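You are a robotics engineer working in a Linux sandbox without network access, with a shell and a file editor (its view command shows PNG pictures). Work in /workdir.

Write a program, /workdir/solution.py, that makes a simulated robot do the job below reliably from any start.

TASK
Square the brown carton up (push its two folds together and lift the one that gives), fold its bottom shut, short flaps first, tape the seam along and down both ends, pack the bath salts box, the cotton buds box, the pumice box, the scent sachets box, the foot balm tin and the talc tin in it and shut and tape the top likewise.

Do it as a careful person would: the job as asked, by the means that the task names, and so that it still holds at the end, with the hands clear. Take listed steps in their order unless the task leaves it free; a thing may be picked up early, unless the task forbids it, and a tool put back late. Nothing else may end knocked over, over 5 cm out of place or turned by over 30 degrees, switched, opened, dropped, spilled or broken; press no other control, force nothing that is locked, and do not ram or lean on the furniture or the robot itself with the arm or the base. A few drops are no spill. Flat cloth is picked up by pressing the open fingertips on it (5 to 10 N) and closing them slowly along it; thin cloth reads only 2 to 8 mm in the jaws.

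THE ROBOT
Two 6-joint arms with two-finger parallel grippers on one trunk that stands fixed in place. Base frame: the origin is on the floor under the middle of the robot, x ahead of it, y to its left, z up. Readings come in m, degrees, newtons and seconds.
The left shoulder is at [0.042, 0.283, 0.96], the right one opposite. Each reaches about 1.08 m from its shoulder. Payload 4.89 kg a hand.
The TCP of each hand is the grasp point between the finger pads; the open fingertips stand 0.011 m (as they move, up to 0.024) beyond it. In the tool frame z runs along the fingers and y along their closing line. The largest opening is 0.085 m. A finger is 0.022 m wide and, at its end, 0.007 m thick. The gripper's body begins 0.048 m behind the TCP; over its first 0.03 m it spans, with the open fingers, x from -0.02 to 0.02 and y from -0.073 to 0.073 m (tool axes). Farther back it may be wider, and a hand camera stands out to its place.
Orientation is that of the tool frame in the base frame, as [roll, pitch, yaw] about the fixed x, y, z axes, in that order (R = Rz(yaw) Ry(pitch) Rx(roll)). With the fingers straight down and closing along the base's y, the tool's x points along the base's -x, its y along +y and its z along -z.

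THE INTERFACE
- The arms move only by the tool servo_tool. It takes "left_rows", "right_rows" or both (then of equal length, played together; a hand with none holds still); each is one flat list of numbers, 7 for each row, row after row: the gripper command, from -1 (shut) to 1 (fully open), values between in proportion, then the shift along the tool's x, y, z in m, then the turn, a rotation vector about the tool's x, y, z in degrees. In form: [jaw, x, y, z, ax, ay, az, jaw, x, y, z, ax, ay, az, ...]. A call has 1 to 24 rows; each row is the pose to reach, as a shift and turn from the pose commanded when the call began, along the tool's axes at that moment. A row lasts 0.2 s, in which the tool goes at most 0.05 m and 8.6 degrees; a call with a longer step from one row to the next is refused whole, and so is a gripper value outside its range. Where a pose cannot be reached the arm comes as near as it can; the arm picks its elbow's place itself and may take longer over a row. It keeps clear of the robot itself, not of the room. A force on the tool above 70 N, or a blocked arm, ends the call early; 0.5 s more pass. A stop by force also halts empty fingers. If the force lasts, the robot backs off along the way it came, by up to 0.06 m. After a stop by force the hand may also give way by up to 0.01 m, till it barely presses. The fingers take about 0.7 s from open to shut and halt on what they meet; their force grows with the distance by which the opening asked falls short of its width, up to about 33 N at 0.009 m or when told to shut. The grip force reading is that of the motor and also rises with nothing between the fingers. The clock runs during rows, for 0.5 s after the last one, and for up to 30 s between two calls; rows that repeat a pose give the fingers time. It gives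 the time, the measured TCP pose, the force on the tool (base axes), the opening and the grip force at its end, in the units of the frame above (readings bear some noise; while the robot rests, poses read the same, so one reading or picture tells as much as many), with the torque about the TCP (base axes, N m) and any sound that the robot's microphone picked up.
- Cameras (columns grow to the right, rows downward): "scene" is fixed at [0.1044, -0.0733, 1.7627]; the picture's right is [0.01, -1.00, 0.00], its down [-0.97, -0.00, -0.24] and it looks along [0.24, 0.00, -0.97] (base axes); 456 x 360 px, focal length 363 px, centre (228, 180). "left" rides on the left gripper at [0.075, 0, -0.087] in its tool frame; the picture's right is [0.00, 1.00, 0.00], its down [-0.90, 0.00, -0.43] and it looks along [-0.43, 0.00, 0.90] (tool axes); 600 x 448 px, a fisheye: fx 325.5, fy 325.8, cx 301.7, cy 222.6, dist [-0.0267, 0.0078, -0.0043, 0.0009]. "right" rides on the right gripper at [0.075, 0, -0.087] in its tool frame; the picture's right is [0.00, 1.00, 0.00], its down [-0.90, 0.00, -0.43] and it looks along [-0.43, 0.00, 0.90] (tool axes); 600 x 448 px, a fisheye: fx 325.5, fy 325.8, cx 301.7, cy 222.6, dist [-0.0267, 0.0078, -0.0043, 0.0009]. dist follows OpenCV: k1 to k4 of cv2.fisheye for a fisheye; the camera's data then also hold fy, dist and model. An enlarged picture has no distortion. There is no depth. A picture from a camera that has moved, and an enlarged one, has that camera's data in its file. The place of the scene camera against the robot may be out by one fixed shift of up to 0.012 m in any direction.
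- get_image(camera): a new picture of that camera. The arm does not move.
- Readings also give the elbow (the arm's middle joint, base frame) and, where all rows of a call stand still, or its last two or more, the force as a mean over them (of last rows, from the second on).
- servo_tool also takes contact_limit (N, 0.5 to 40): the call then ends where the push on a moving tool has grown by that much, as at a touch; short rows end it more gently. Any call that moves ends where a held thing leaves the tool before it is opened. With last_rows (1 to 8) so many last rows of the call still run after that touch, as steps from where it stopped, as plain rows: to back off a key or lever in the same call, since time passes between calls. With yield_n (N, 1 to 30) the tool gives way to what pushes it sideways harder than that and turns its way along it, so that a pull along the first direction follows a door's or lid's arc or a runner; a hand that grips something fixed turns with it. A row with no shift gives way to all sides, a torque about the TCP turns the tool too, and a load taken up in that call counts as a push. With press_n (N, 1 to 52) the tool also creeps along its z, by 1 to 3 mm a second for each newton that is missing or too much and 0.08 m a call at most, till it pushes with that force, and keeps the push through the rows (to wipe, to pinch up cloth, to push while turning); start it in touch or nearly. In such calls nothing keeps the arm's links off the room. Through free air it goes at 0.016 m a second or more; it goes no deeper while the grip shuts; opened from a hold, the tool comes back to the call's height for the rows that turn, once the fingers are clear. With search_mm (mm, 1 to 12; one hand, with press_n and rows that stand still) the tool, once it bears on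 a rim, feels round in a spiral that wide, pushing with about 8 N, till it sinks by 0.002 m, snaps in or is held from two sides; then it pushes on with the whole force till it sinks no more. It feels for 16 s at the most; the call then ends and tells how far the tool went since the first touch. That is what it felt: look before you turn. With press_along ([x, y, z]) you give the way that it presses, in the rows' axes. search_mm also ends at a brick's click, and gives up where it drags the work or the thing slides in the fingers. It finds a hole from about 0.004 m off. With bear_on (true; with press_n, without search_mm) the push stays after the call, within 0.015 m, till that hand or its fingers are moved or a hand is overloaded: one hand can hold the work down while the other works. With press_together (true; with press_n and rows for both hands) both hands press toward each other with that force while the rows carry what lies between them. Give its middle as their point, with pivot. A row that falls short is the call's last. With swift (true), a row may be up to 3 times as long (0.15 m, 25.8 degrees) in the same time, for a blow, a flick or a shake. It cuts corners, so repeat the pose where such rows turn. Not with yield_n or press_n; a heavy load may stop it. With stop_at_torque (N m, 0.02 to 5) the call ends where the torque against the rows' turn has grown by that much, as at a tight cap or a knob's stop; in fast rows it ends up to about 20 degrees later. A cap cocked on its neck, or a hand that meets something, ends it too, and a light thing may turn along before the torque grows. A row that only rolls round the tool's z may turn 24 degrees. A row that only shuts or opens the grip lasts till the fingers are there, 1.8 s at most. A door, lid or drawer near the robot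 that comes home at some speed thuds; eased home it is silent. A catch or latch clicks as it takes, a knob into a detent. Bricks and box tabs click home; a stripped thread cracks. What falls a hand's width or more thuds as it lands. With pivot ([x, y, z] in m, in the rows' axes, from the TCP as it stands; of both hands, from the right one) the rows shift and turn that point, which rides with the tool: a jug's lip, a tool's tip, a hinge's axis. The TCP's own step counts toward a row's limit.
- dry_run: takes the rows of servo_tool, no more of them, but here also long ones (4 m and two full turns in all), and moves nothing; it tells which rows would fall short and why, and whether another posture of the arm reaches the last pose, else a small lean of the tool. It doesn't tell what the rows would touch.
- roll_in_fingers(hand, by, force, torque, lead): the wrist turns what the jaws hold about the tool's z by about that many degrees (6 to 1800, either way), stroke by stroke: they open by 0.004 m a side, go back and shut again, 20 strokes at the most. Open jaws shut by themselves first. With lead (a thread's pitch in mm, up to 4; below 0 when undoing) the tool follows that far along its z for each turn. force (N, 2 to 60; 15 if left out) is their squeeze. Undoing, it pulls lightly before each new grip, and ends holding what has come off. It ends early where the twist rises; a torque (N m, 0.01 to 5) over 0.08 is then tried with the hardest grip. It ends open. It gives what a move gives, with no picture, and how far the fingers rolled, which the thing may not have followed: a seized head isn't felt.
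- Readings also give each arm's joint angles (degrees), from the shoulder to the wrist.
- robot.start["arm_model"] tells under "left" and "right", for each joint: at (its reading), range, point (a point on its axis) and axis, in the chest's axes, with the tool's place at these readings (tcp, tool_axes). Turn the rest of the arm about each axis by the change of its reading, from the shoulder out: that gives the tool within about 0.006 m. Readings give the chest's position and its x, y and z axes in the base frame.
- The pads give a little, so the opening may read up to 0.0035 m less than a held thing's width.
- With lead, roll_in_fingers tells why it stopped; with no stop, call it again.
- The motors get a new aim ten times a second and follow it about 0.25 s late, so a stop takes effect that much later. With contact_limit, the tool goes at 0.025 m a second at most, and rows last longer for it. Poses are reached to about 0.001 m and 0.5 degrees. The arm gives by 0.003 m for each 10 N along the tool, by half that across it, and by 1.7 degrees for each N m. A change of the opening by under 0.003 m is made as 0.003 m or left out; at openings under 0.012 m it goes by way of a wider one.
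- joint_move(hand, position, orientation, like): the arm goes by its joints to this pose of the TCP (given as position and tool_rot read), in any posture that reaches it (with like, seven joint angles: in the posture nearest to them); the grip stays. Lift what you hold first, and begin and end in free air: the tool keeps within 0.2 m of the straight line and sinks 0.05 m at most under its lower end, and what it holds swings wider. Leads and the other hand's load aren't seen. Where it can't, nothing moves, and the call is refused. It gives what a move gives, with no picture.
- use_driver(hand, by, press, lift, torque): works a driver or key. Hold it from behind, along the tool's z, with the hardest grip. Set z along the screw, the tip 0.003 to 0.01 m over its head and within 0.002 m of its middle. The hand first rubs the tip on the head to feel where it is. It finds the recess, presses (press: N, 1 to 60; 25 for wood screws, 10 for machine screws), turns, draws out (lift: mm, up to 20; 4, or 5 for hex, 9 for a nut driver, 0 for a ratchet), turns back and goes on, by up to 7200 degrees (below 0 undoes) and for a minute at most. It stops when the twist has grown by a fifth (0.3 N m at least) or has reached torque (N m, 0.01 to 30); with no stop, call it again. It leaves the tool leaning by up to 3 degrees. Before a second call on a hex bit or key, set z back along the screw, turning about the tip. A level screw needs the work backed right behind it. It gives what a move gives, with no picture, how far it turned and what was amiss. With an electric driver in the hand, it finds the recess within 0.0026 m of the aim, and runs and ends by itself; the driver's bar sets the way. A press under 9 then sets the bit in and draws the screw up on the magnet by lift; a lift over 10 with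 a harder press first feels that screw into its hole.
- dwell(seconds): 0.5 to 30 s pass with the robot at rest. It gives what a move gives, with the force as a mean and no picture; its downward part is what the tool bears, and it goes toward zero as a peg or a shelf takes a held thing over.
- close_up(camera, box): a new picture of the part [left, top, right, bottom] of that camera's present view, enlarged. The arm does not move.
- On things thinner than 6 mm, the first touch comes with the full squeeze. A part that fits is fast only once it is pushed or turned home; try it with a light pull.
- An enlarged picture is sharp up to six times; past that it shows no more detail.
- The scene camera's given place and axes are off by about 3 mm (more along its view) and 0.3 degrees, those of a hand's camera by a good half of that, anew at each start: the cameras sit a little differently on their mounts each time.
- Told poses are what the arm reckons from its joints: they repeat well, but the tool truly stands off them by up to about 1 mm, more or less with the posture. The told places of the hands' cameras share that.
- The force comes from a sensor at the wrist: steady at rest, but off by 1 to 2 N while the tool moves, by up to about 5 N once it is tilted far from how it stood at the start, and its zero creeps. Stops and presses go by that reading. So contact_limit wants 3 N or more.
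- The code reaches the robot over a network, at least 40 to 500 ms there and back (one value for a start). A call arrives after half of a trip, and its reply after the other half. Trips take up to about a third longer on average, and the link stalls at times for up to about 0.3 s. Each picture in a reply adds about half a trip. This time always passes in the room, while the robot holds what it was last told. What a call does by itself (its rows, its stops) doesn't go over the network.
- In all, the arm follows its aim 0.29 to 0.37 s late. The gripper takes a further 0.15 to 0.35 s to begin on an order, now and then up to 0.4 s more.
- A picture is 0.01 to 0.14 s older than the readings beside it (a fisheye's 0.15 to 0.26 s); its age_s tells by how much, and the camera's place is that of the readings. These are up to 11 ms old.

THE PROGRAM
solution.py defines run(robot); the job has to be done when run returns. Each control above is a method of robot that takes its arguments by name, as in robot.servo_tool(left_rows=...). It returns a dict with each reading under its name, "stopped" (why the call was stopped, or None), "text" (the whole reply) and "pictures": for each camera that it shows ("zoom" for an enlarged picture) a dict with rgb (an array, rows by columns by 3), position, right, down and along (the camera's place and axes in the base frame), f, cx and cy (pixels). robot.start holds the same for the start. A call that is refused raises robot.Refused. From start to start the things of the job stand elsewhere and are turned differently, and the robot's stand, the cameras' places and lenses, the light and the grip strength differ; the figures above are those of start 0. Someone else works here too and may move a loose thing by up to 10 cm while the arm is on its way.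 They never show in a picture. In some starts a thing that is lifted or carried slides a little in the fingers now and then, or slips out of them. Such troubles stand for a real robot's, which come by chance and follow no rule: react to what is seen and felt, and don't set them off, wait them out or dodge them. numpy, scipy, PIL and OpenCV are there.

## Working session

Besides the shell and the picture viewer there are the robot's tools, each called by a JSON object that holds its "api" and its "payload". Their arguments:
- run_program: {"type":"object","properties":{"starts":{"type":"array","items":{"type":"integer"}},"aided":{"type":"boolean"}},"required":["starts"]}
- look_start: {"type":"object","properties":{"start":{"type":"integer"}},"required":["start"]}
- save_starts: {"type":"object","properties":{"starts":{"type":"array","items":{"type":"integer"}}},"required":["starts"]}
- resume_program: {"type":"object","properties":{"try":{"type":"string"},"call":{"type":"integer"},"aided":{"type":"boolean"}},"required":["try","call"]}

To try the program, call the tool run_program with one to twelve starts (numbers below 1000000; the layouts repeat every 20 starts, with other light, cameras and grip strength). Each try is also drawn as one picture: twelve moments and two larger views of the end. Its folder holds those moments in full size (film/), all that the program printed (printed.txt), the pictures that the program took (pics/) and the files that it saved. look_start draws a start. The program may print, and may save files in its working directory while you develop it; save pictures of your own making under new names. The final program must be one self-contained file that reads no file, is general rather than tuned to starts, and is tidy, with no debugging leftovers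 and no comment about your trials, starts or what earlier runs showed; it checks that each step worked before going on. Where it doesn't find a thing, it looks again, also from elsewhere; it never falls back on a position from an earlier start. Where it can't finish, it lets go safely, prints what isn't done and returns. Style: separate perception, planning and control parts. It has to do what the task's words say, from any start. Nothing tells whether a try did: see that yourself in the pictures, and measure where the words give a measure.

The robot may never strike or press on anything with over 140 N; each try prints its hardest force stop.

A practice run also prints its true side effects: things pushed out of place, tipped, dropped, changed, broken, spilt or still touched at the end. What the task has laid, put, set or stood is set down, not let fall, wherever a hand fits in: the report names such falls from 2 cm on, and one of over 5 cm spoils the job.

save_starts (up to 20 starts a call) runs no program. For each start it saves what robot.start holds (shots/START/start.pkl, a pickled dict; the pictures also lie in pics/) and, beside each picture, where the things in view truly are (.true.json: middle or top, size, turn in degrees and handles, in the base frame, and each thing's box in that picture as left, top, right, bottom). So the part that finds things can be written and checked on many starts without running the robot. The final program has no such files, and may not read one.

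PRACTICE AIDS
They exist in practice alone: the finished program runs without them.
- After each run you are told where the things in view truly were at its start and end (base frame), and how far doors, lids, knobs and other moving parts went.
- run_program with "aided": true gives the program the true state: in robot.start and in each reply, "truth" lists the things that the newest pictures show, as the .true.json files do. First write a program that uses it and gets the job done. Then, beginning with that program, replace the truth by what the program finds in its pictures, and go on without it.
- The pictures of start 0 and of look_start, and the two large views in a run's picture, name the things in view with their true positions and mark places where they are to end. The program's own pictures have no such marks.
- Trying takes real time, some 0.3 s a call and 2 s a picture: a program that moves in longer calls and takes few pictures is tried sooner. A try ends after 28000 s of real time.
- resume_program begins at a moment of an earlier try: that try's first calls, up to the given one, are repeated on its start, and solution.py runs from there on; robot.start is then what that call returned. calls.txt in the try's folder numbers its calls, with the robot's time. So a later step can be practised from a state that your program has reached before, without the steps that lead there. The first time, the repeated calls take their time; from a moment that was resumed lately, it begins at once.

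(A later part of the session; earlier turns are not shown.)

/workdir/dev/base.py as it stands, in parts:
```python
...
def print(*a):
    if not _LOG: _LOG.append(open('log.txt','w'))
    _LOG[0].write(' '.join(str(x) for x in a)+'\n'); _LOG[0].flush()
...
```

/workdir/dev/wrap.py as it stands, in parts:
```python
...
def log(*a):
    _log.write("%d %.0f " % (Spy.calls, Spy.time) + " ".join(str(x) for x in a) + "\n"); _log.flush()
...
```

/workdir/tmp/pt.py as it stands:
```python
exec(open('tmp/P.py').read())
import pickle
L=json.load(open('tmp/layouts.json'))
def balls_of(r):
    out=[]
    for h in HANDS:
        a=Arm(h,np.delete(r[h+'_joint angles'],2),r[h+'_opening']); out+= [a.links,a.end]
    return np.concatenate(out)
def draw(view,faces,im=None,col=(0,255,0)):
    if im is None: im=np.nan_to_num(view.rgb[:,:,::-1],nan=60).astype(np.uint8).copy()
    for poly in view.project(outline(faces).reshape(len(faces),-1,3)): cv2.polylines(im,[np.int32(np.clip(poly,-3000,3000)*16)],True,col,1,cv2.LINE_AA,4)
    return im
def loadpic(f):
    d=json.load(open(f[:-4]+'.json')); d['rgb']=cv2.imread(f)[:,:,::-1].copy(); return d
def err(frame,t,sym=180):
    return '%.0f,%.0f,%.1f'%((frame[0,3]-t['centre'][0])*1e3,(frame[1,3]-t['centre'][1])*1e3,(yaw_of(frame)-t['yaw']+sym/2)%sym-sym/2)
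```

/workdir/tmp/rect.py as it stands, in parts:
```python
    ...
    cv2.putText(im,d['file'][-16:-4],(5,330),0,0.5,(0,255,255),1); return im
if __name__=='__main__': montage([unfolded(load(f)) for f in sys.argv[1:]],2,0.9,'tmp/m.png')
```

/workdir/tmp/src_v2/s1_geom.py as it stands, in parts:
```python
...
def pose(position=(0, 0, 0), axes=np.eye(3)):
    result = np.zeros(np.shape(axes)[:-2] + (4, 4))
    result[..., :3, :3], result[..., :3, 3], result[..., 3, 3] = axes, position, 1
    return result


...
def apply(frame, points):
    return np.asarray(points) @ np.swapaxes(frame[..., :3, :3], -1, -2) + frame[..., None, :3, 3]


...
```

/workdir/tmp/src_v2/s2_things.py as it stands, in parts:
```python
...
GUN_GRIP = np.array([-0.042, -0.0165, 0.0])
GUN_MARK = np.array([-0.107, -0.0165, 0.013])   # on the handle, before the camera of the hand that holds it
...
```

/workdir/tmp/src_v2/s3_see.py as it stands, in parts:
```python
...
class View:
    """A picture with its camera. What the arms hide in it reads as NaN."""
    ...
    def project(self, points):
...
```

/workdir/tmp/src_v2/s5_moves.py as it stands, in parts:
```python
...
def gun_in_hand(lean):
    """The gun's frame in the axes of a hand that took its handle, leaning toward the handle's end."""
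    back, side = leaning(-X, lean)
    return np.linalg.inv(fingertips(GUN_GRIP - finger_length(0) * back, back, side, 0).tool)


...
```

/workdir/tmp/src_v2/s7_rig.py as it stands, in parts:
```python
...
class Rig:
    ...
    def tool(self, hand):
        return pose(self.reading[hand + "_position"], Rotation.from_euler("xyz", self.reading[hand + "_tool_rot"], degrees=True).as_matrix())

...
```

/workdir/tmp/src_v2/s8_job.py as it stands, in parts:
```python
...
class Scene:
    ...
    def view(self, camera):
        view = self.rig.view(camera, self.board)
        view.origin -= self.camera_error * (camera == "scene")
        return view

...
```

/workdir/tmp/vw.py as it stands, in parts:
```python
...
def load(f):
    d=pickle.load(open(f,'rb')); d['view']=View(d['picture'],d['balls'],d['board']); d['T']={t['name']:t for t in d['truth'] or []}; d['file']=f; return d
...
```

```bash
cd /workdir && ls runs/042_start5/z*.pkl runs/ | head -80; cat tmp/ed.py; cat tmp/fake.py; cat fk.sh; cat tmp/why.py
```

```text
runs/042_start5/z0112.pkl
runs/042_start5/z0124.pkl
runs/042_start5/z0152.pkl
runs/042_start5/z0164.pkl
runs/042_start5/z0214.pkl
runs/042_start5/z0225.pkl

runs/:
002_start1
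003_start9
004_start1
005_start5
006_start5
007_start5
008_start5
009_start5
010_start5
011_start5
012_start5
013_start5
014_start5
015_start5
016_start5
017_start5
018_start5
019_start5
020_start5
021_start5
022_start5
023_start5
024_start5
025_start5
026_start5
027_start5
028_start5
029_start5
030_start5
031_start5
032_start5
033_start0
033_start5
034_start16
034_start2
035_start16
035_start2
036_start2
037_start2
038_start2
039_start2
040_start2
041_start16
041_start2
042_start3
042_start5
def sub(p,a,b,n=1):
    s=open(p).read(); assert s.count(a)>=1,(p,a); open(p,'w').write(s.replace(a,b) if n==0 else s.replace(a,b,n))
def cut(p,a,b,new):
    s=open(p).read(); i=s.index(a); j=s.index(b,i); open(p,'w').write(s[:i]+new+s[j:])
S1,S2,S3,S4,S5,S6,S7,S8=['/workdir/src/'+f for f in 's1_geom.py s2_things.py s3_see.py s4_arm.py s5_moves.py s6_plan.py s7_rig.py s8_job.py'.split()]
"""Kinematics-only dry run of the job's planning with perfect perception."""
exec(open('tmp/pt.py').read())
import sys,traceback
BF=json.load(open('tmp/bf.json'))
def layout(k):
    T=L[str(k)]; B=np.array(BF[str(k)]['board']); fr={FLAT:np.array(BF[str(k)]['flat'])}
    if k in (6,10): B=placed(0.672,0.099,BOARD_Z,-45)
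    fr[GUN]=placed(*T['red tape gun']['centre'],T['red tape gun']['yaw']) if 'red tape gun' in T else B@placed(0.002,0.327,0.029,-2)
    for n in GOODS: fr[n]=placed(*T[n]['centre'][:2],BOARD_Z,T[n]['yaw'])
    return B,fr
class Fake:
    class Refused(Exception): pass
    def __init__(s,k):
        s.start=pickle.load(open(f'shots/{k}/start.pkl','rb')); s.t=0; s.calls=0
        s.q={h:np.delete(s.start[h+'_joint angles'],2) for h in HANDS}; s.T={h:pose(s.start[h+'_position'],Rotation.from_euler('xyz',s.start[h+'_tool_rot'],degrees=True).as_matrix()) for h in HANDS}; s.o=dict.fromkeys(HANDS,0.085); s.worst=1
    def servo_tool(s,**kw):
        rows={h:np.reshape(kw[h+'_rows'],(-1,7)) for h in HANDS if h+'_rows' in kw}; s.calls+=1
        for h,R in rows.items():
            assert len(R)<=24; T0=s.T[h]
            for r in R:
                T=T0@pose(r[1:4],Rotation.from_rotvec(r[4:],degrees=True).as_matrix()); d,a=apart(s.T[h],T); assert d<0.05 and a<8.6,(d,a); assert -1<=r[0]<=1
                c=[inverse(h,T,b) for b in(1,-1)]; q=min(c,key=lambda q:np.nan_to_num(np.abs(q-s.q[h]).max(),nan=999))
                if not np.abs(q-s.q[h]).max()<40: print('   JUMP',h,s.q[h],q)
                if np.isfinite(q).all(): s.q[h]=q
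                s.T[h]=T; s.o[h]=(r[0]+1)*0.0425
        s.t+=0.2*len(R)+0.8
        r=dict(stopped=None,text='')
        for h in HANDS:
            r.update({h+'_position':s.T[h][:3,3],h+'_tool_rot':Rotation.from_matrix(s.T[h][:3,:3]).as_euler('xyz',degrees=True),h+'_joint angles':np.insert(s.q[h],2,0),h+'_opening':max(s.o[h],HANDLE_WIDTH if h=='left' else 0),h+'_ft_force':[0,0,0]})
        return r
def dry(k,verbose=True):
    B,fr=layout(k); fake=Fake(k); job=Job(fake); sc=job.scene; rig=job.rig; T0=time.time()
    def say(*a):
        if verbose: print('  %5.0f %4.0f'%(fake.t,time.time()-T0),*a,flush=True)
    rig.view=lambda *a:None
    def survey():
        rig.play([{hand: moved(key, max(0.0, 1.12 - key.tool[2, 3]) * Z) for hand, key in rig.aim.items()}]); rig.travel(dict.fromkeys(HANDS,PARKED),sc.boxes()); sc.board=B; sc.frames[FLAT]=fr[FLAT]
        ends,used={hand: apply(B,[0.27*SIDE[hand]*Y])[0] for hand in HANDS},[]; sc.look(ends,0.42,used); sc.look(ends,0.42,used); sc.frames.update(fr)
    sc.survey=survey
    sc.locate=lambda n:sc.look(dict.fromkeys(HANDS if n==FLAT else ['left' if n==GUN else 'right'],sc.frames[n][:3,3]),0.4,[])
    sc.confirm=lambda *a:True; sc.confirm_carton=sc.near=lambda *a:None
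    def lc(): sc.look(dict.fromkeys(HANDS,sc.carton.frame()[:3,3]),0.42,[]); sc.doubts=[]; return []
    sc.locate_carton=lc; sc.view=lambda c:None
    job.squeeze=lambda f:15; rig.gauge_gun=lambda g:0*Z; rig.holds=lambda h:True; globals()['tape_seen']=lambda *a:[1]
    Roller.press=lambda s,places,push:s.go(places,push)
    play=rig.play
    def fplay(rows,step=ROW_SHIFT,rest=0,touch=None):
        play(rows,step,rest,touch); return touch==4
    rig.play=fplay
    rig.force=lambda h,c=[0]:np.zeros(3)
    carry=job.carry
    def fcarry(end,style):
        f=np.linalg.inv(B)@end.frame(); say('carry roll',end.roll,'to %.0f %.0f %.0f'%(f[0,3]*1e3,f[1,3]*1e3,yaw_of(f)),np.int32(list(style.values())).tolist(),'room %.0f'%(1e3*clearance([pose()],[carry_option(sc.carton,end,style)],sc.boxes(CARTON))[0,0])); carry(end,style)
    job.carry=fcarry
    drag=job.drag
    def fdrag(s): say('drag',s); drag(s)
    job.drag=fdrag
    po=job.pick_option
    def fpo(frame,options,own=None,without=()):
        o,r=choose(frame,options,sc.boxes(CARTON,*without),own); say(sys._getframe(1).f_code.co_name,'room %.0f'%(r*1e3),options.index(o) if len(options)==1 else [i for i,x in enumerate(options) if x is o],o.bends); return po(frame,options,own,without)
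    job.pick_option=fpo
    global plan_packing
    pp=plan_packing
    def fpp(name,*a):
        r=pp(name,*a); say('pack',name,list(r[0].bends),'room %.0f'%(r[2]*1e3),'lean %.0f'%np.degrees(np.arcsin(-r[0].style.tool[0,2]))); return r
    plan_packing=fpp
    gc=job.get_clear
    def fgc(): say('SETBACK',traceback.format_exc().splitlines()[-1],[f.name for f in traceback.extract_tb(sys.exc_info()[2])][1:]); gc()
    job.get_clear=fgc
    job.run(); plan_packing=pp
    print(k,'sim %.0f s, %d calls, cpu %.0f s; gun lean %.0f'%(fake.t,fake.calls,time.time()-T0,np.degrees(np.arccos(abs(job.gun_grip[2,2])))),flush=True)
if __name__=='__main__':
    for k in sys.argv[1:]: print('start',k); dry(int(k))
#!/bin/bash
export OMP_NUM_THREADS=1 OPENBLAS_NUM_THREADS=1
timeout 570 python3 tmp/fake.py $1 > tmp/f1.txt 2>&1 &  timeout 570 python3 tmp/fake.py $2 > tmp/f2.txt 2>&1; wait
cat tmp/f1.txt tmp/f2.txt | grep -v "room 2[0-9]\|room 1[0-9]\|^  File\|^    [a-z~^]\| drag \[" | cut -c1-170 | head -${3:-100}
exec(open('tmp/fake.py').read().split("if __name__")[0])
def why(frame,option,boxes,own=None):
    K=samples(option); res=[]; n=len(next(iter(K.values()))); prev={}
    for r in range(n):
        A={}
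        for h in K:
            q=inverse(h,frame@K[h][r].tool,option.bends[h]); a=A[h]=Arm(h,q[None],K[h][r].opening,option.load if h=='left' else None); t=h[0]
            if not np.isfinite(q).all(): res.append((-0.18,r,t+':reach')); continue
            s=np.minimum(q-JOINT_LOW,JOINT_HIGH-q); res.append((s.min()*0.002,r,t+':j%d=%.0f'%(s.argmin()+1,q[s.argmin()]))); res.append((0.002*(abs(q[4])-LEAST_SWING),r,t+':swing'))
            if h in prev: res.append((0.002*(140-np.abs(q-prev[h]).max()),r,t+':leap'))
            prev[h]=q
            res+=[(ball_gap(a.end,a.links[:,:35])[0]+LINK_MARGIN,r,t+':hand-arm'),(ball_gap(a.links[:,35:],a.links[:,:13])[0],r,t+':wrist-arm'),(box_gap(a.balls[:,17:],TRUNK)[0],r,t+':trunk'),(level_room(a.body)[0],r,t+':level')]
            for i,b in enumerate(boxes): res.append((box_gap(a.balls[:,17:],[b])[0],r,t+':box%d'%i))
            if own: res.append((box_gap(a.links[:,17:],[Box(frame@own.frame,own.half)])[0],r,t+':own'))
        if len(A)>1: res.append((A['left'].gap(A['right'])[0],r,'mutual'))
    res.sort(); out={}
    for v,r,t in res:
        if v<0.02 and t[:4] not in out and len(out)<3: out[t[:4]]='%s@%d %.0f'%(t,r,v*1e3)
    return ', '.join(out.values()) or 'ok'
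def boxes_of(B,fr,*wo): return behind(B)+[rigid_box(n,f) for n,f in fr.items() if n not in wo]
```

```bash
cd /workdir && cat > tmp/zv.py <<'E'
import sys,pickle,numpy as np,cv2
exec(open('src/s1_geom.py').read()+open('src/s2_things.py').read()+open('src/s3_see.py').read())
ims=[]
for f in sys.argv[1:]:
    d=pickle.load(open(f,'rb')); v=View(d['picture'],np.zeros((0,4))); im=np.ascontiguousarray(d['picture']['rgb']).copy()
    for s in (1,-1):
        p=v.project(apply(d['gun'],[GUN_MARK+s*0.0105*Y+x*X for x in (-0.008,0.008)]))
        for q in p: cv2.circle(im,tuple(np.int32(q)),3,(0,255,0),1)
    cv2.putText(im,f[-9:-4],(5,20),0,0.7,(255,255,0),2)
    ims.append(cv2.resize(im,(480,360)))
while len(ims)%3: ims.append(0*ims[0])
m=np.vstack([np.hstack(ims[i:i+3]) for i in range(0,len(ims),3)])
cv2.imwrite('tmp/m.png',m[...,::-1])
E
python3 tmp/zv.py runs/042_start5/z*.pkl; grep roller_gauge runs/042_start5/log.txt
```

```text
112 254 roller_gauge [0. 0. 0.] true du -0.9 dw 0.0 (0.0s)
124 282 roller_gauge [ 2.3  0.  18. ] true du 0.7 dw 10.2 (0.0s)
152 344 roller_gauge [0. 0. 0.] true du -0.6 dw -0.1 (0.0s)
164 373 roller_gauge [ 0.8  0.  14.5] true du -0.1 dw 1.2 (0.0s)
214 478 roller_gauge [0. 0. 0.] true du 0.2 dw 0.1 (0.0s)
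225 503 roller_gauge [-5.4  0.  29.3] true du -0.1 dw -0.4 (0.0s)
```

View /workdir/tmp/m.png

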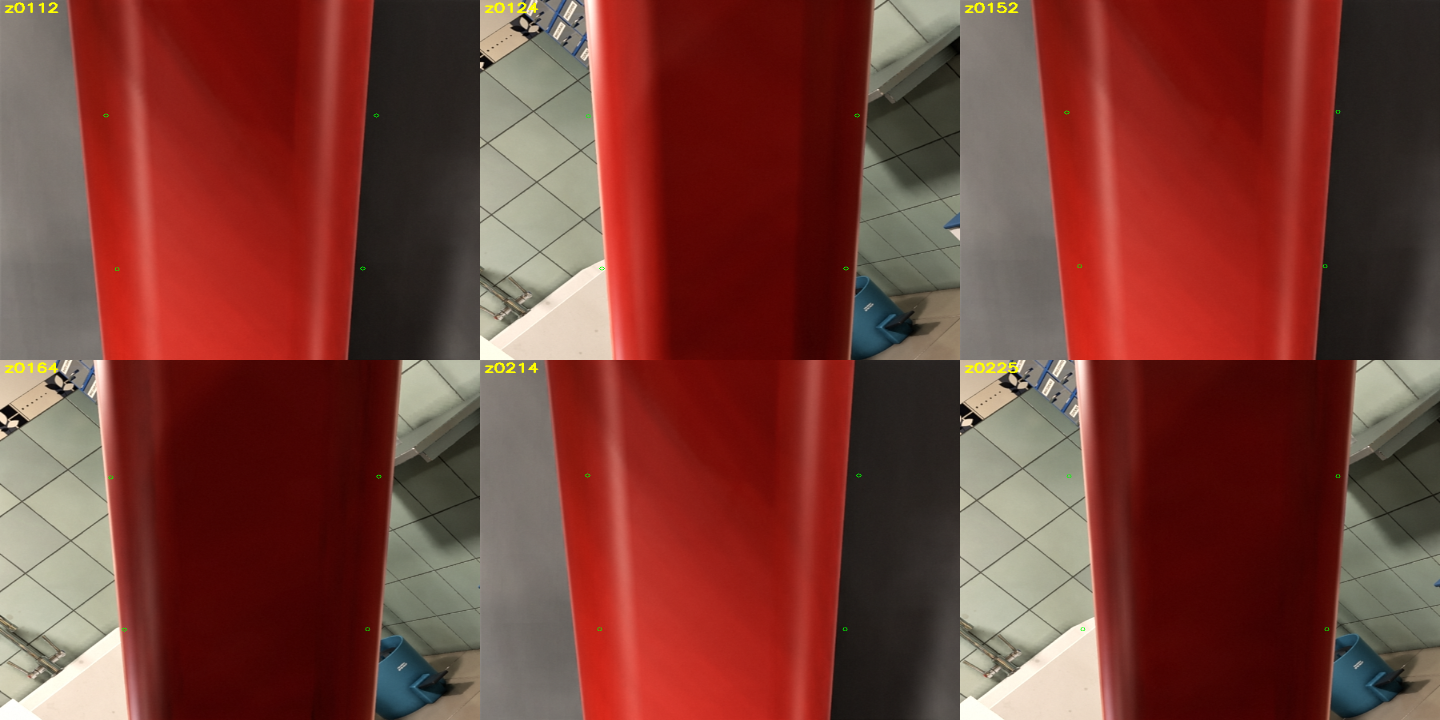

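```bash
cd /workdir && cat > tmp/zt.py <<'E'
import sys,pickle,numpy as np,cv2,glob
exec(open('src/s1_geom.py').read()+open('src/s2_things.py').read()+open('src/s3_see.py').read())
np.set_printoptions(precision=1,suppress=True)
for f in sys.argv[1:]:
    d=pickle.load(open(f,'rb')); t=d['truth']
    print(f,t['call'],1e3*apply(np.linalg.inv(d['gun']),[t['centre']]+t['handles']).ravel(), {k:v for k,v in t.items() if k not in('centre','handles','call','name')})
E
python3 tmp/zt.py runs/042_start5/z*.pkl; python3 tmp/vw.py 3 0.8 runs/042_start5/v0{111,123,151,163,213,224}.pkl
```

```text
runs/042_start5/z0112.pkl 112 [ -0.9   1.3   0.  -94.2 -16.4   0. ] {'size': [0.307, 0.125, 0.058], 'yaw': -2.0, 'tilt': 0, 'foot_top_z': [0.748, 0.806]}
runs/042_start5/z0124.pkl 124 [  0.7   1.2   2.3 -93.3 -16.8  -2.9] {'size': [0.307, 0.125, 0.058], 'yaw': 64.0, 'tilt': 88, 'foot_top_z': [0.781, 1.095]}
runs/042_start5/z0152.pkl 152 [ -0.6   1.7   0.4 -93.7 -16.5   0.7] {'size': [0.307, 0.125, 0.058], 'yaw': -3.0, 'tilt': 0, 'foot_top_z': [0.748, 0.806]}
runs/042_start5/z0164.pkl 164 [ -0.1   0.8   0.6 -94.4 -17.    0.3] {'size': [0.307, 0.125, 0.058], 'yaw': 60.0, 'tilt': 90, 'foot_top_z': [0.786, 1.098]}
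runs/042_start5/z0214.pkl 214 [  0.2   1.6   0.3 -92.8 -16.5   0.4] {'size': [0.307, 0.125, 0.058], 'yaw': -3.0, 'tilt': 0, 'foot_top_z': [0.748, 0.806]}
runs/042_start5/z0225.pkl 225 [ -0.1   0.5  -3.8 -93.5 -16.9  -6.1] {'size': [0.307, 0.125, 0.058], 'yaw': 61.0, 'tilt': 89, 'foot_top_z': [0.784, 1.097]}
```

View /workdir/tmp/m.png

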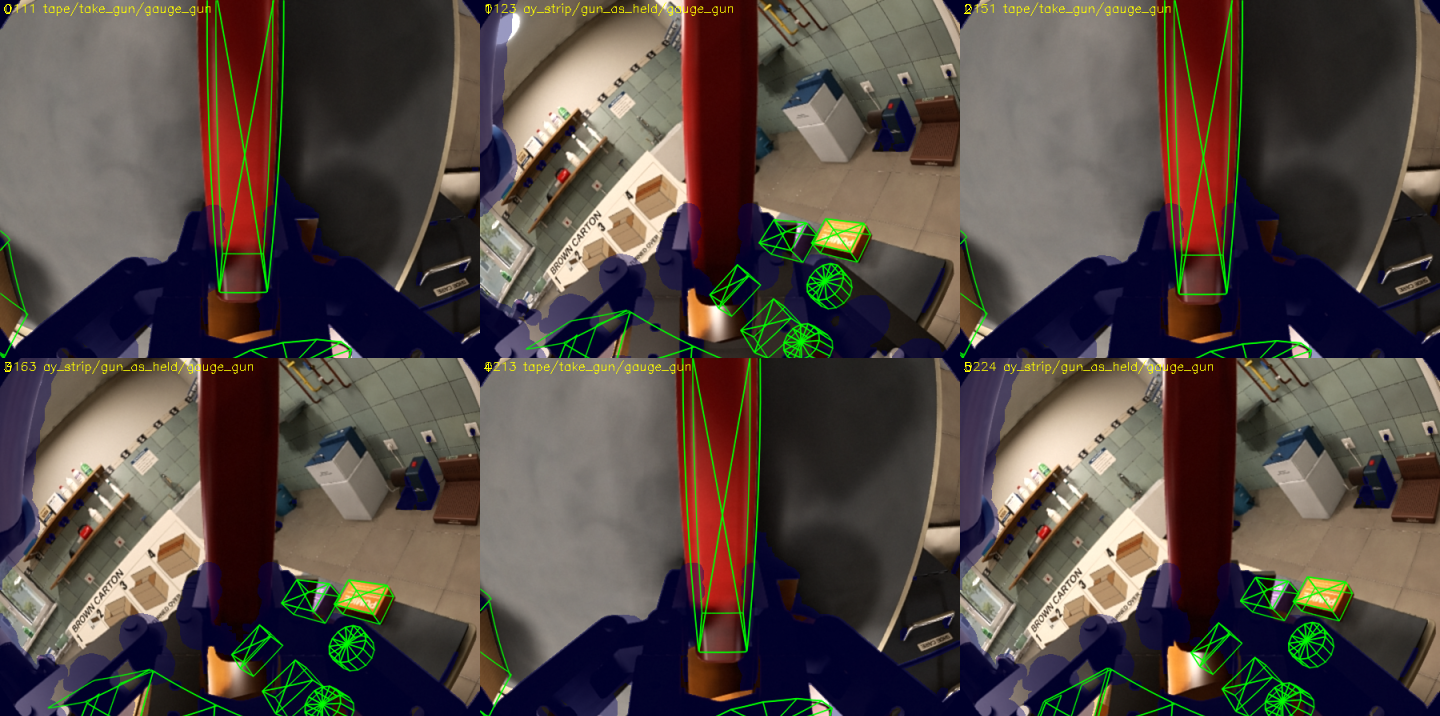

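```bash
cd /workdir && cat tmp/pt.py; cat > tmp/gg.py <<'E'
import sys,pickle,numpy as np,cv2,glob
exec(open('src/s1_geom.py').read()+open('src/s2_things.py').read()+open('src/s3_see.py').read()+open('src/s4_arm.py').read()+open('src/s5_moves.py').read())
np.set_printoptions(precision=1,suppress=True)
D=[]
for f in sorted(glob.glob('runs/03[5-9]*/v*.pkl')+glob.glob('runs/04*/v*.pkl')):
    d=pickle.load(open(f,'rb')); p=d['picture']
    if p.get('model')!='fisheye' or not d['truth']: continue
    t=[x for x in d['truth'] if x['name']=='red tape gun']
    if not t: continue
    t=t[0]
    if np.linalg.norm(np.array(t['handles'][0])-p['position'])>0.1: continue
    R=np.column_stack([p[a] for a in ('right','down','along')]); Rc=np.column_stack([[0,1,0],[-0.9,0,-0.43],[-0.43,0,0.9]])
    Rt=Rotation.from_matrix(R@np.linalg.inv(Rc)).as_matrix(); tool=pose(np.array(p['position'])-Rt@[0.075,0,-0.087],Rt)
    gun=tool@gun_in_hand(0); c,h=apply(np.linalg.inv(gun),[t['centre'],t['handles'][0]])
    print(f,d['who'],c*1e3,h*1e3); D.append((f,p,gun,c,h))
pickle.dump(D,open('tmp/gg.pkl','wb'))
E
python3 tmp/gg.py
```

```text
exec(open('tmp/P.py').read())
import pickle
L=json.load(open('tmp/layouts.json'))
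def balls_of(r):
    out=[]
    for h in HANDS:
        a=Arm(h,np.delete(r[h+'_joint angles'],2),r[h+'_opening']); out+= [a.links,a.end]
    return np.concatenate(out)
def draw(view,faces,im=None,col=(0,255,0)):
    if im is None: im=np.nan_to_num(view.rgb[:,:,::-1],nan=60).astype(np.uint8).copy()
    for poly in view.project(outline(faces).reshape(len(faces),-1,3)): cv2.polylines(im,[np.int32(np.clip(poly,-3000,3000)*16)],True,col,1,cv2.LINE_AA,4)
    return im
def loadpic(f):
    d=json.load(open(f[:-4]+'.json')); d['rgb']=cv2.imread(f)[:,:,::-1].copy(); return d
def err(frame,t,sym=180):
    return '%.0f,%.0f,%.1f'%((frame[0,3]-t['centre'][0])*1e3,(frame[1,3]-t['centre'][1])*1e3,(yaw_of(frame)-t['yaw']+sym/2)%sym-sym/2)
runs/036_start2/v0099.pkl tape/take_gun/play2 [  7.6   1.7 -14.8] [-79.  -16.6  20.5]
runs/037_start2/v0098.pkl tape/take_gun/see_handle [2.1 1.3 0.6] [-91.3 -16.    0.1]
runs/037_start2/v0103.pkl tape/lay_strip/check_gun/see_handle [ 2.9 -0.7 -1.9] [-90.4 -18.2   0.6]
runs/038_start2/v0098.pkl tape/take_gun/handle_looks [2.4 1.7 0.3] [-90.2 -16.4   0.3]
runs/038_start2/v0103.pkl tape/lay_strip/handle_looks [ 2.7 -1.  -1.7] [-91.1 -17.9  -0.3]
runs/039_start2/v0098.pkl tape/take_gun/handle_looks [2.  1.8 0.5] [-91.4 -16.9   0.4]
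runs/039_start2/v0103.pkl tape/lay_strip/handle_looks [ 6.2 -0.5  0.2] [-86.7 -18.4   1.6]
runs/041_start16/v0112.pkl tape/take_gun/handle_looks [ 1.  -0.2  0.9] [-92.5 -17.4   0.7]
runs/041_start16/v0117.pkl tape/lay_strip/handle_looks [-0.1  0.4 -0.3] [-93.4 -17.    1.5]
runs/041_start16/v0119.pkl tape/lay_strip/confirm_carton [-0.1  0.4 -0.2] [-93.5 -16.9   1.6]
runs/041_start16/v0169.pkl tape/take_gun/handle_looks [ 1.5 -0.   1.2] [-92.  -16.5   0.6]
runs/041_start16/v0174.pkl tape/lay_strip/handle_looks [ 0.7  0.6 -1.4] [-93.1 -16.3   1.3]
runs/041_start16/v0196.pkl tape/take_gun/handle_looks [1.8 0.3 1.4] [-91.6 -17.4   0.9]
runs/041_start16/v0201.pkl tape/lay_strip/handle_looks [ 0.7  0.8 -0.6] [-92.6 -16.7   2.1]
runs/041_start16/v0203.pkl tape/lay_strip/confirm_carton [ 0.7  0.8 -0.6] [-92.6 -16.7   2.1]
runs/041_start16/v0448.pkl tape/take_gun/handle_looks [1.1 0.3 1. ] [-92.1 -17.4   0.8]
runs/041_start16/v0453.pkl tape/lay_strip/handle_looks [ 1.2  0.8 -1.3] [-92.  -16.6   1.6]
runs/041_start16/v0477.pkl tape/take_gun/handle_looks [0.8 0.  0.3] [-92.3 -17.4   0.5]
runs/041_start16/v0482.pkl tape/lay_strip/handle_looks [1.1 1.6 2.1] [-91.5 -16.8  -2.9]
runs/041_start16/v0506.pkl tape/take_gun/handle_looks [0.6 0.5 0.9] [-92.6 -16.7  -0.1]
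runs/041_start16/v0511.pkl tape/lay_strip/handle_looks [-0.1  0.7 -0.5] [-93.8 -16.1   0.6]
runs/041_start2/v0103.pkl tape/take_gun/handle_looks [2.6 1.2 0.7] [-90.9 -15.7   0.6]
runs/041_start2/v0108.pkl tape/lay_strip/handle_looks [ 7.4 -0.3  0.1] [-86.3 -17.4   1.2]
runs/041_start2/v0110.pkl tape/lay_strip/confirm_carton [ 7.4 -0.3  0.1] [-86.3 -17.4   1.2]
runs/041_start2/v0144.pkl tape/take_gun/handle_looks [2.2 1.8 0.5] [-91.7 -16.8   0.6]
runs/041_start2/v0149.pkl tape/lay_strip/handle_looks [ 2.2 -1.1 -1.7] [-91.5 -18.5   1.5]
runs/041_start2/v0151.pkl tape/lay_strip/confirm_carton [ 2.3 -1.1 -1.6] [-91.4 -18.5   1.5]
runs/042_start5/v0111.pkl tape/take_gun/gauge_gun [-0.8  1.9  0.4] [-94.  -15.8   0.4]
runs/042_start5/v0119.pkl tape/lay_strip/confirm_carton/view [0.2 0.7 2.5] [-92.2 -17.8  -3.1]
runs/042_start5/v0123.pkl tape/lay_strip/gun_as_held/gauge_gun [0.5 0.5 2.5] [-93.4 -17.6  -2.8]
runs/042_start5/v0151.pkl tape/take_gun/gauge_gun [-0.4  2.1  0.9] [-93.5 -16.1   1.3]
runs/042_start5/v0159.pkl tape/lay_strip/confirm_carton/view [-1.  -0.2  0.7] [-93.5 -18.4  -0. ]
runs/042_start5/v0163.pkl tape/lay_strip/gun_as_held/gauge_gun [-0.4 -0.   0.4] [-94.6 -17.9  -0. ]
runs/042_start5/v0213.pkl tape/take_gun/gauge_gun [0.4 2.  1. ] [-92.6 -16.    1.1]
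runs/042_start5/v0220.pkl tape/lay_strip/confirm_carton/view [-0.5 -1.1 -4.2] [-94.2 -18.   -5.9]
runs/042_start5/v0224.pkl tape/lay_strip/gun_as_held/gauge_gun [-0.5 -0.8 -3.7] [-93.8 -18.2  -6.1]
```

```bash
cd /workdir && cat > tmp/gg2.py <<'E'
import sys,pickle,numpy as np,cv2,glob
exec(open('src/s1_geom.py').read()+open('src/s2_things.py').read()+open('src/s3_see.py').read())
np.set_printoptions(precision=1,suppress=True)
def gauge(view, gun):
    def border(start, across, along, first, last):
        steps = np.arange(first, last, 0.00005)
        colours = view.colours(apply(gun, start + steps[:, None] * across + np.linspace(-1, 1, 15)[:, None, None] * along))
        red = MODE(colours)
        change = np.median(np.nan_to_num(red[:, :-16] - red[:, 16:]), 0).clip(0) ** 4
        return change @ steps[8:-8] / change.sum()
    eye = apply(np.linalg.inv(gun), [view.origin])[0]
    top = GUN_GRIP + 0.013 * Z
    rises = [np.log(sum(border(top + x * X, side, 0.008 * X, 0.006, 0.016) for side in (Y, -Y))) * (eye[2] - 0.008) for x in (-0.03, -0.075)]
    end = border(top, X, 0.005 * Y, 0.008, 0.042)
    return np.array([end, *rises])
for MODE in (lambda c:(c[...,0]-c[...,1])/(c.sum(-1)+12), lambda c:c[...,0]-c[...,1], lambda c: np.minimum((c[...,0]-c[...,1])/(c.sum(-1)+12),0.25)):
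  print()
  for f,p,gun,c,h in pickle.load(open('tmp/gg.pkl','rb'))[1:]:
    v=View(p,np.zeros((0,4))); g=gauge(v,gun); k=(c[2]-h[2])/0.0935
    t=np.array([c[0],c[2]+k*-0.072,c[2]+k*-0.117, c[2]+k*0.141])
    if 'take' in pickle.load(open(f,'rb'))['who']: g0,t0=g,t; continue
    e,n,fr=g-g0; sl=(n-fr)/0.045
    print(f[5:],'true',(t-t0)*1e3,'raw',(g-g0)*1e3,'du %.1f'%(1e3*(e-1.2*(n+sl*0.045))),'du2 %.1f'%(1e3*(e-1.2*n)),'lat %.1f'%(1e3*(n+sl*0.213)))
E
python3 tmp/gg2.py
```

```text
037_start2/v0103.pkl true [ 0.8 -0.2  1.2 -6.8] raw [-2.6  0.9  2.3] du -1.9 du2 -3.7 lat -5.9
038_start2/v0103.pkl true [ 0.3 -0.9 -0.2 -4.1] raw [-2.2  0.3  1.1] du -1.6 du2 -2.6 lat -3.6
039_start2/v0103.pkl true [ 4.2  0.9  1.5 -2.4] raw [3.6 2.  2.5] du 1.8 du2 1.2 lat -0.6
041_start16/v0117.pkl true [-1.   0.3  1.2 -4.1] raw [-3.3 -7.6 -4.1] du 10.1 du2 5.8 lat -24.5
041_start16/v0119.pkl true [-1.1  0.4  1.3 -4. ] raw [-3.4 -7.6 -3.8] du 10.3 du2 5.7 lat -25.6
041_start16/v0174.pkl true [-0.8 -0.1  1.5 -7.6] raw [-3.5 -7.  -3. ] du 9.8 du2 4.9 lat -26.3
041_start16/v0201.pkl true [-1.1  0.4  2.  -6.8] raw [-2.9 -6.9 -2.9] du 10.2 du2 5.4 lat -25.9
041_start16/v0203.pkl true [-1.1  0.4  2.  -6.8] raw [-3.  -7.  -2.9] du 10.4 du2 5.4 lat -26.4
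041_start16/v0453.pkl true [ 0.   0.1  1.6 -7.1] raw [-4.9 -7.2 -2. ] du 10.1 du2 3.8 lat -32.3
041_start16/v0482.pkl true [ 0.2 -2.2 -4.7  9.7] raw [ -0.9 -10.6  -7.6] du 15.4 du2 11.8 lat -24.9
041_start16/v0511.pkl true [-0.7  0.2  1.1 -4.5] raw [-3.3 -7.5 -1.3] du 13.0 du2 5.6 lat -36.6
041_start2/v0108.pkl true [ 4.8  0.3  0.8 -2.4] raw [4.9 2.1 2.5] du 3.0 du2 2.5 lat -0.2
041_start2/v0110.pkl true [ 4.8  0.3  0.8 -2.4] raw [4.9 2.  2.6] du 3.3 du2 2.6 lat -0.8
041_start2/v0149.pkl true [-0.   0.2  1.7 -6.8] raw [-2.5  0.5  1.9] du -1.4 du2 -3.1 lat -6.2
041_start2/v0151.pkl true [ 0.   0.3  1.8 -6.8] raw [-2.5  0.6  1.9] du -1.8 du2 -3.2 lat -5.2
042_start5/v0119.pkl true [ 1.  -2.2 -4.9 10.7] raw [-1.4 -6.4 -4.1] du 9.0 du2 6.3 lat -17.1
042_start5/v0123.pkl true [ 1.3 -2.  -4.6 10.2] raw [-1.3 -6.1 -4.1] du 8.4 du2 6.0 lat -15.6
042_start5/v0159.pkl true [-0.6 -1.1 -1.6  1.5] raw [-3.8 -6.8 -1.6] du 10.6 du2 4.4 lat -31.4
042_start5/v0163.pkl true [ 0.  -1.2 -1.6  0.6] raw [-3.8 -7.3 -1.8] du 11.6 du2 5.0 lat -33.3
042_start5/v0220.pkl true [-0.9 -6.6 -7.4 -2.6] raw [-13.3 -13.5  -8.9] du 8.3 du2 2.9 lat -35.0
042_start5/v0224.pkl true [-0.8 -6.6 -7.8 -1. ] raw [-13.3 -13.2  -8.9] du 7.6 du2 2.5 lat -33.2

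037_start2/v0103.pkl true [ 0.8 -0.2  1.2 -6.8] raw [17.2  1.5  2. ] du 15.9 du2 15.3 lat -0.6
038_start2/v0103.pkl true [ 0.3 -0.9 -0.2 -4.1] raw [17.7  0.9  1.1] du 16.7 du2 16.5 lat 0.3
039_start2/v0103.pkl true [ 4.2  0.9  1.5 -2.4] raw [18.4  2.6  2.2] du 14.9 du2 15.3 lat 4.3
041_start16/v0117.pkl true [-1.   0.3  1.2 -4.1] raw [ 0.8  1.2 -0.2] du -2.2 du2 -0.6 lat 7.5
041_start16/v0119.pkl true [-1.1  0.4  1.3 -4. ] raw [ 0.8  1.1 -0.2] du -2.0 du2 -0.5 lat 7.0
041_start16/v0174.pkl true [-0.8 -0.1  1.5 -7.6] raw [2.1 1.6 1.7] du 0.4 du2 0.2 lat 1.1
041_start16/v0201.pkl true [-1.1  0.4  2.  -6.8] raw [0.6 1.7 1.6] du -1.5 du2 -1.4 lat 2.1
041_start16/v0203.pkl true [-1.1  0.4  2.  -6.8] raw [0.7 1.6 1.4] du -1.4 du2 -1.2 lat 2.6
041_start16/v0453.pkl true [ 0.   0.1  1.6 -7.1] raw [-0.   0.1  2.4] du 2.5 du2 -0.2 lat -10.4
041_start16/v0482.pkl true [ 0.2 -2.2 -4.7  9.7] raw [ 1.1 -2.  -3.9] du 1.2 du2 3.5 lat 7.0
041_start16/v0511.pkl true [-0.7  0.2  1.1 -4.5] raw [-0.1  0.2  2. ] du 1.7 du2 -0.4 lat -7.9
041_start2/v0108.pkl true [ 4.8  0.3  0.8 -2.4] raw [16.9  2.5  1.9] du 13.3 du2 14.0 lat 4.9
041_start2/v0110.pkl true [ 4.8  0.3  0.8 -2.4] raw [14.5  2.5  2. ] du 10.9 du2 11.5 lat 4.9
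041_start2/v0149.pkl true [-0.   0.2  1.7 -6.8] raw [16.5  1.3  1.8] du 15.7 du2 15.0 lat -1.4
041_start2/v0151.pkl true [ 0.   0.3  1.8 -6.8] raw [16.2  1.3  1.9] du 15.3 du2 14.6 lat -1.4
042_start5/v0119.pkl true [ 1.  -2.2 -4.9 10.7] raw [ 1.1 -0.3 -3.4] du -2.2 du2 1.5 lat 14.3
042_start5/v0123.pkl true [ 1.3 -2.  -4.6 10.2] raw [-6.6 -0.2 -3.4] du -10.2 du2 -6.3 lat 14.9
042_start5/v0159.pkl true [-0.6 -1.1 -1.6  1.5] raw [13.7  0.4 -0.3] du 12.3 du2 13.2 lat 3.8
042_start5/v0163.pkl true [ 0.  -1.2 -1.6  0.6] raw [13.2  0.7 -0.3] du 11.1 du2 12.3 lat 5.7
042_start5/v0220.pkl true [-0.9 -6.6 -7.4 -2.6] raw [-9.  -5.6 -6.8] du -3.7 du2 -2.3 lat -0.1
042_start5/v0224.pkl true [-0.8 -6.6 -7.8 -1. ] raw [-7.6 -5.5 -6.8] du -2.6 du2 -1.0 lat 0.7

037_start2/v0103.pkl true [ 0.8 -0.2  1.2 -6.8] raw [ nan -1.4  0.1] du nan du2 nan lat -8.5
038_start2/v0103.pkl true [ 0.3 -0.9 -0.2 -4.1] raw [ nan -2.1 -1. ] du nan du2 nan lat -7.6
039_start2/v0103.pkl true [ 4.2  0.9  1.5 -2.4] raw [ nan -0.2  0.4] du nan du2 nan lat -3.1
041_start16/v0117.pkl true [-1.   0.3  1.2 -4.1] raw [ nan -7.3 -3.1] du nan du2 nan lat -26.9
041_start16/v0119.pkl true [-1.1  0.4  1.3 -4. ] raw [ nan -7.5 -3.1] du nan du2 nan lat -28.0
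041_start16/v0174.pkl true [-0.8 -0.1  1.5 -7.6] raw [ nan -6.7 -1.2] du nan du2 nan lat -32.4
041_start16/v0201.pkl true [-1.1  0.4  2.  -6.8] raw [ nan -6.2 -0.7] du nan du2 nan lat -31.8
041_start16/v0203.pkl true [-1.1  0.4  2.  -6.8] raw [ nan -6.3 -1.1] du nan du2 nan lat -30.9
041_start16/v0453.pkl true [ 0.   0.1  1.6 -7.1] raw [14.5 -8.  -0.2] du 33.3 du2 24.1 lat -44.6
041_start16/v0482.pkl true [ 0.2 -2.2 -4.7  9.7] raw [ 15.6 -10.   -6.8] du 31.5 du2 27.6 lat -25.3
041_start16/v0511.pkl true [-0.7  0.2  1.1 -4.5] raw [13.6 -8.  -0.8] du 31.8 du2 23.2 lat -41.9
041_start2/v0108.pkl true [ 4.8  0.3  0.8 -2.4] raw [nan 0.3 0.1] du nan du2 nan lat 1.4
041_start2/v0110.pkl true [ 4.8  0.3  0.8 -2.4] raw [nan 0.2 0.1] du nan du2 nan lat 1.1
041_start2/v0149.pkl true [-0.   0.2  1.7 -6.8] raw [ nan -1.6 -0. ] du nan du2 nan lat -9.3
041_start2/v0151.pkl true [ 0.   0.3  1.8 -6.8] raw [ nan -1.6 -0. ] du nan du2 nan lat -9.1
042_start5/v0119.pkl true [ 1.  -2.2 -4.9 10.7] raw [ nan -4.2 -5.3] du nan du2 nan lat 0.8
042_start5/v0123.pkl true [ 1.3 -2.  -4.6 10.2] raw [ nan -3.9 -5.4] du nan du2 nan lat 3.3
042_start5/v0159.pkl true [-0.6 -1.1 -1.6  1.5] raw [ nan -5.3 -3.2] du nan du2 nan lat -15.2
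042_start5/v0163.pkl true [ 0.  -1.2 -1.6  0.6] raw [ nan -6.1 -3.3] du nan du2 nan lat -19.4
042_start5/v0220.pkl true [-0.9 -6.6 -7.4 -2.6] raw [  nan -11.3  -9.8] du nan du2 nan lat -18.3
042_start5/v0224.pkl true [-0.8 -6.6 -7.8 -1. ] raw [  nan -10.9  -9.7] du nan du2 nan lat -16.3/workdir/tmp/gg2.py:10: RuntimeWarning: invalid value encountered in scalar divide
  return change @ steps[8:-8] / change.sum()
```

```bash
cd /workdir && cat > tmp/gg2.py <<'E'
import sys,pickle,numpy as np,cv2,glob
exec(open('src/s1_geom.py').read()+open('src/s2_things.py').read()+open('src/s3_see.py').read())
np.set_printoptions(precision=1,suppress=True)
def gauge(view, gun):
    def border(start, across, along, first, last, weights):
        steps = np.arange(first, last, 0.00005)
        colours = view.colours(apply(gun, start + steps[:, None] * across + np.linspace(-1, 1, 15)[:, None, None] * along))
        change = np.median(np.nan_to_num(np.linalg.norm((colours[:, :-16] - colours[:, 16:]) @ weights, axis=-1)), 0) ** 4
        return change @ steps[8:-8] / change.sum() if weights.shape[1]==1 else steps[8+np.argmax(change)]
    eye = apply(np.linalg.inv(gun), [view.origin])[0]
    top = GUN_GRIP + 0.013 * Z
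    rises = [np.log(sum(border(top + x * X, side, 0.008 * X, 0.006, 0.016, np.array([[1],[-1],[0]])) for side in (Y, -Y))) * (eye[2] - 0.008) for x in (-0.03, -0.085)]
    end = border(top, X, 0.005 * Y, 0.004, 0.042, np.eye(3))
    return np.array([end, *rises])
A=[];B=[];ims=[]
for f,p,gun,c,h in pickle.load(open('tmp/gg.pkl','rb'))[1:]:
    v=View(p,np.zeros((0,4))); g=gauge(v,gun); k=(c[2]-h[2])/0.0935
    t=np.array([c[0],c[2]+k*-0.072,c[2]+k*-0.127, c[2]+k*0.141])
    im=np.ascontiguousarray(p['rgb']).copy(); q=v.project(apply(gun,[GUN_GRIP+0.013*Z+g[0]*X]))[0]; cv2.circle(im,tuple(np.int32(q)),1,(0,255,0),-1); ims.append(cv2.resize(im[270:410,250:350],None,fx=1.7,fy=1.7))
    if 'take' in pickle.load(open(f,'rb'))['who']: g0,t0=g,t; continue
    if 'confirm' in pickle.load(open(f,'rb'))['who']: continue
    e,n,fr=g-g0; sl=(n-fr)/0.045; A.append((g-g0)*1e3); B.append((t-t0)*1e3)
    print(f[5:],'true',(t-t0)*1e3,'raw',(g-g0)*1e3,'end %.1f'%(g[0]*1e3))
A=np.array(A);B=np.array(B)
for j in (0,3):
    w=np.linalg.lstsq(A,B[:,j],rcond=None)[0]; print(np.round(w,2).tolist(),A@w-B[:,j])
while len(ims)%9: ims.append(0*ims[0])
cv2.imwrite('tmp/m.png',np.vstack([np.hstack(ims[i:i+9]) for i in range(0,len(ims),9)])[...,::-1])
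E
python3 tmp/gg2.py
```

```text
037_start2/v0103.pkl true [ 0.8 -0.2  1.5 -6.8] raw [0.  1.4 2.9] end 22.7
038_start2/v0103.pkl true [ 0.3 -0.9 -0.1 -4.1] raw [-0.4  0.8  1.3] end 22.7
039_start2/v0103.pkl true [ 4.2  0.9  1.7 -2.4] raw [6.  2.4 2.8] end 28.6
041_start16/v0117.pkl true [-1.   0.3  1.5 -4.1] raw [-0.1 -0.5 -2.2] end 23.2
041_start16/v0174.pkl true [-0.8 -0.1  1.9 -7.6] raw [ 0.1 -0.3 -0.7] end 24.0
041_start16/v0201.pkl true [-1.1  0.4  2.3 -6.8] raw [ 0.   0.1 -0.9] end 24.7
041_start16/v0453.pkl true [ 0.   0.1  2.  -7.1] raw [ 0.1 -0.3 -0.5] end 24.0
041_start16/v0482.pkl true [ 0.2 -2.2 -5.3  9.7] raw [ 2.2 -2.1 -7.1] end 25.4
041_start16/v0511.pkl true [-0.7  0.2  1.4 -4.5] raw [-0.1 -0.1 -0.9] end 22.6
041_start2/v0108.pkl true [ 4.8  0.3  1.  -2.4] raw [6.7 2.4 2.5] end 29.9
041_start2/v0149.pkl true [-0.   0.2  2.  -6.8] raw [0.  1.1 2.2] end 22.5
042_start5/v0123.pkl true [ 1.3 -2.  -5.1 10.2] raw [ 2.  -0.4 -6.7] end 25.9
042_start5/v0163.pkl true [ 0.  -1.2 -1.6  0.6] raw [-0.8  0.4 -1.3] end 24.5
042_start5/v0224.pkl true [-0.8 -6.6 -8.1 -1. ] raw [-8.1 -5.7 -7.8] end 17.2
[0.59, -0.5, 0.15] [-1.  -0.7 -1.4  0.9  0.8  0.9  0.1  1.1  0.6 -1.7 -0.2 -0.9 -0.9 -2.2]
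[0.6, -0.16, -0.94] [ 3.9  2.5  3.1  6.2  8.3  7.7  7.7 -1.4  5.3  3.8  4.6 -2.6  0.1  4.4]
```

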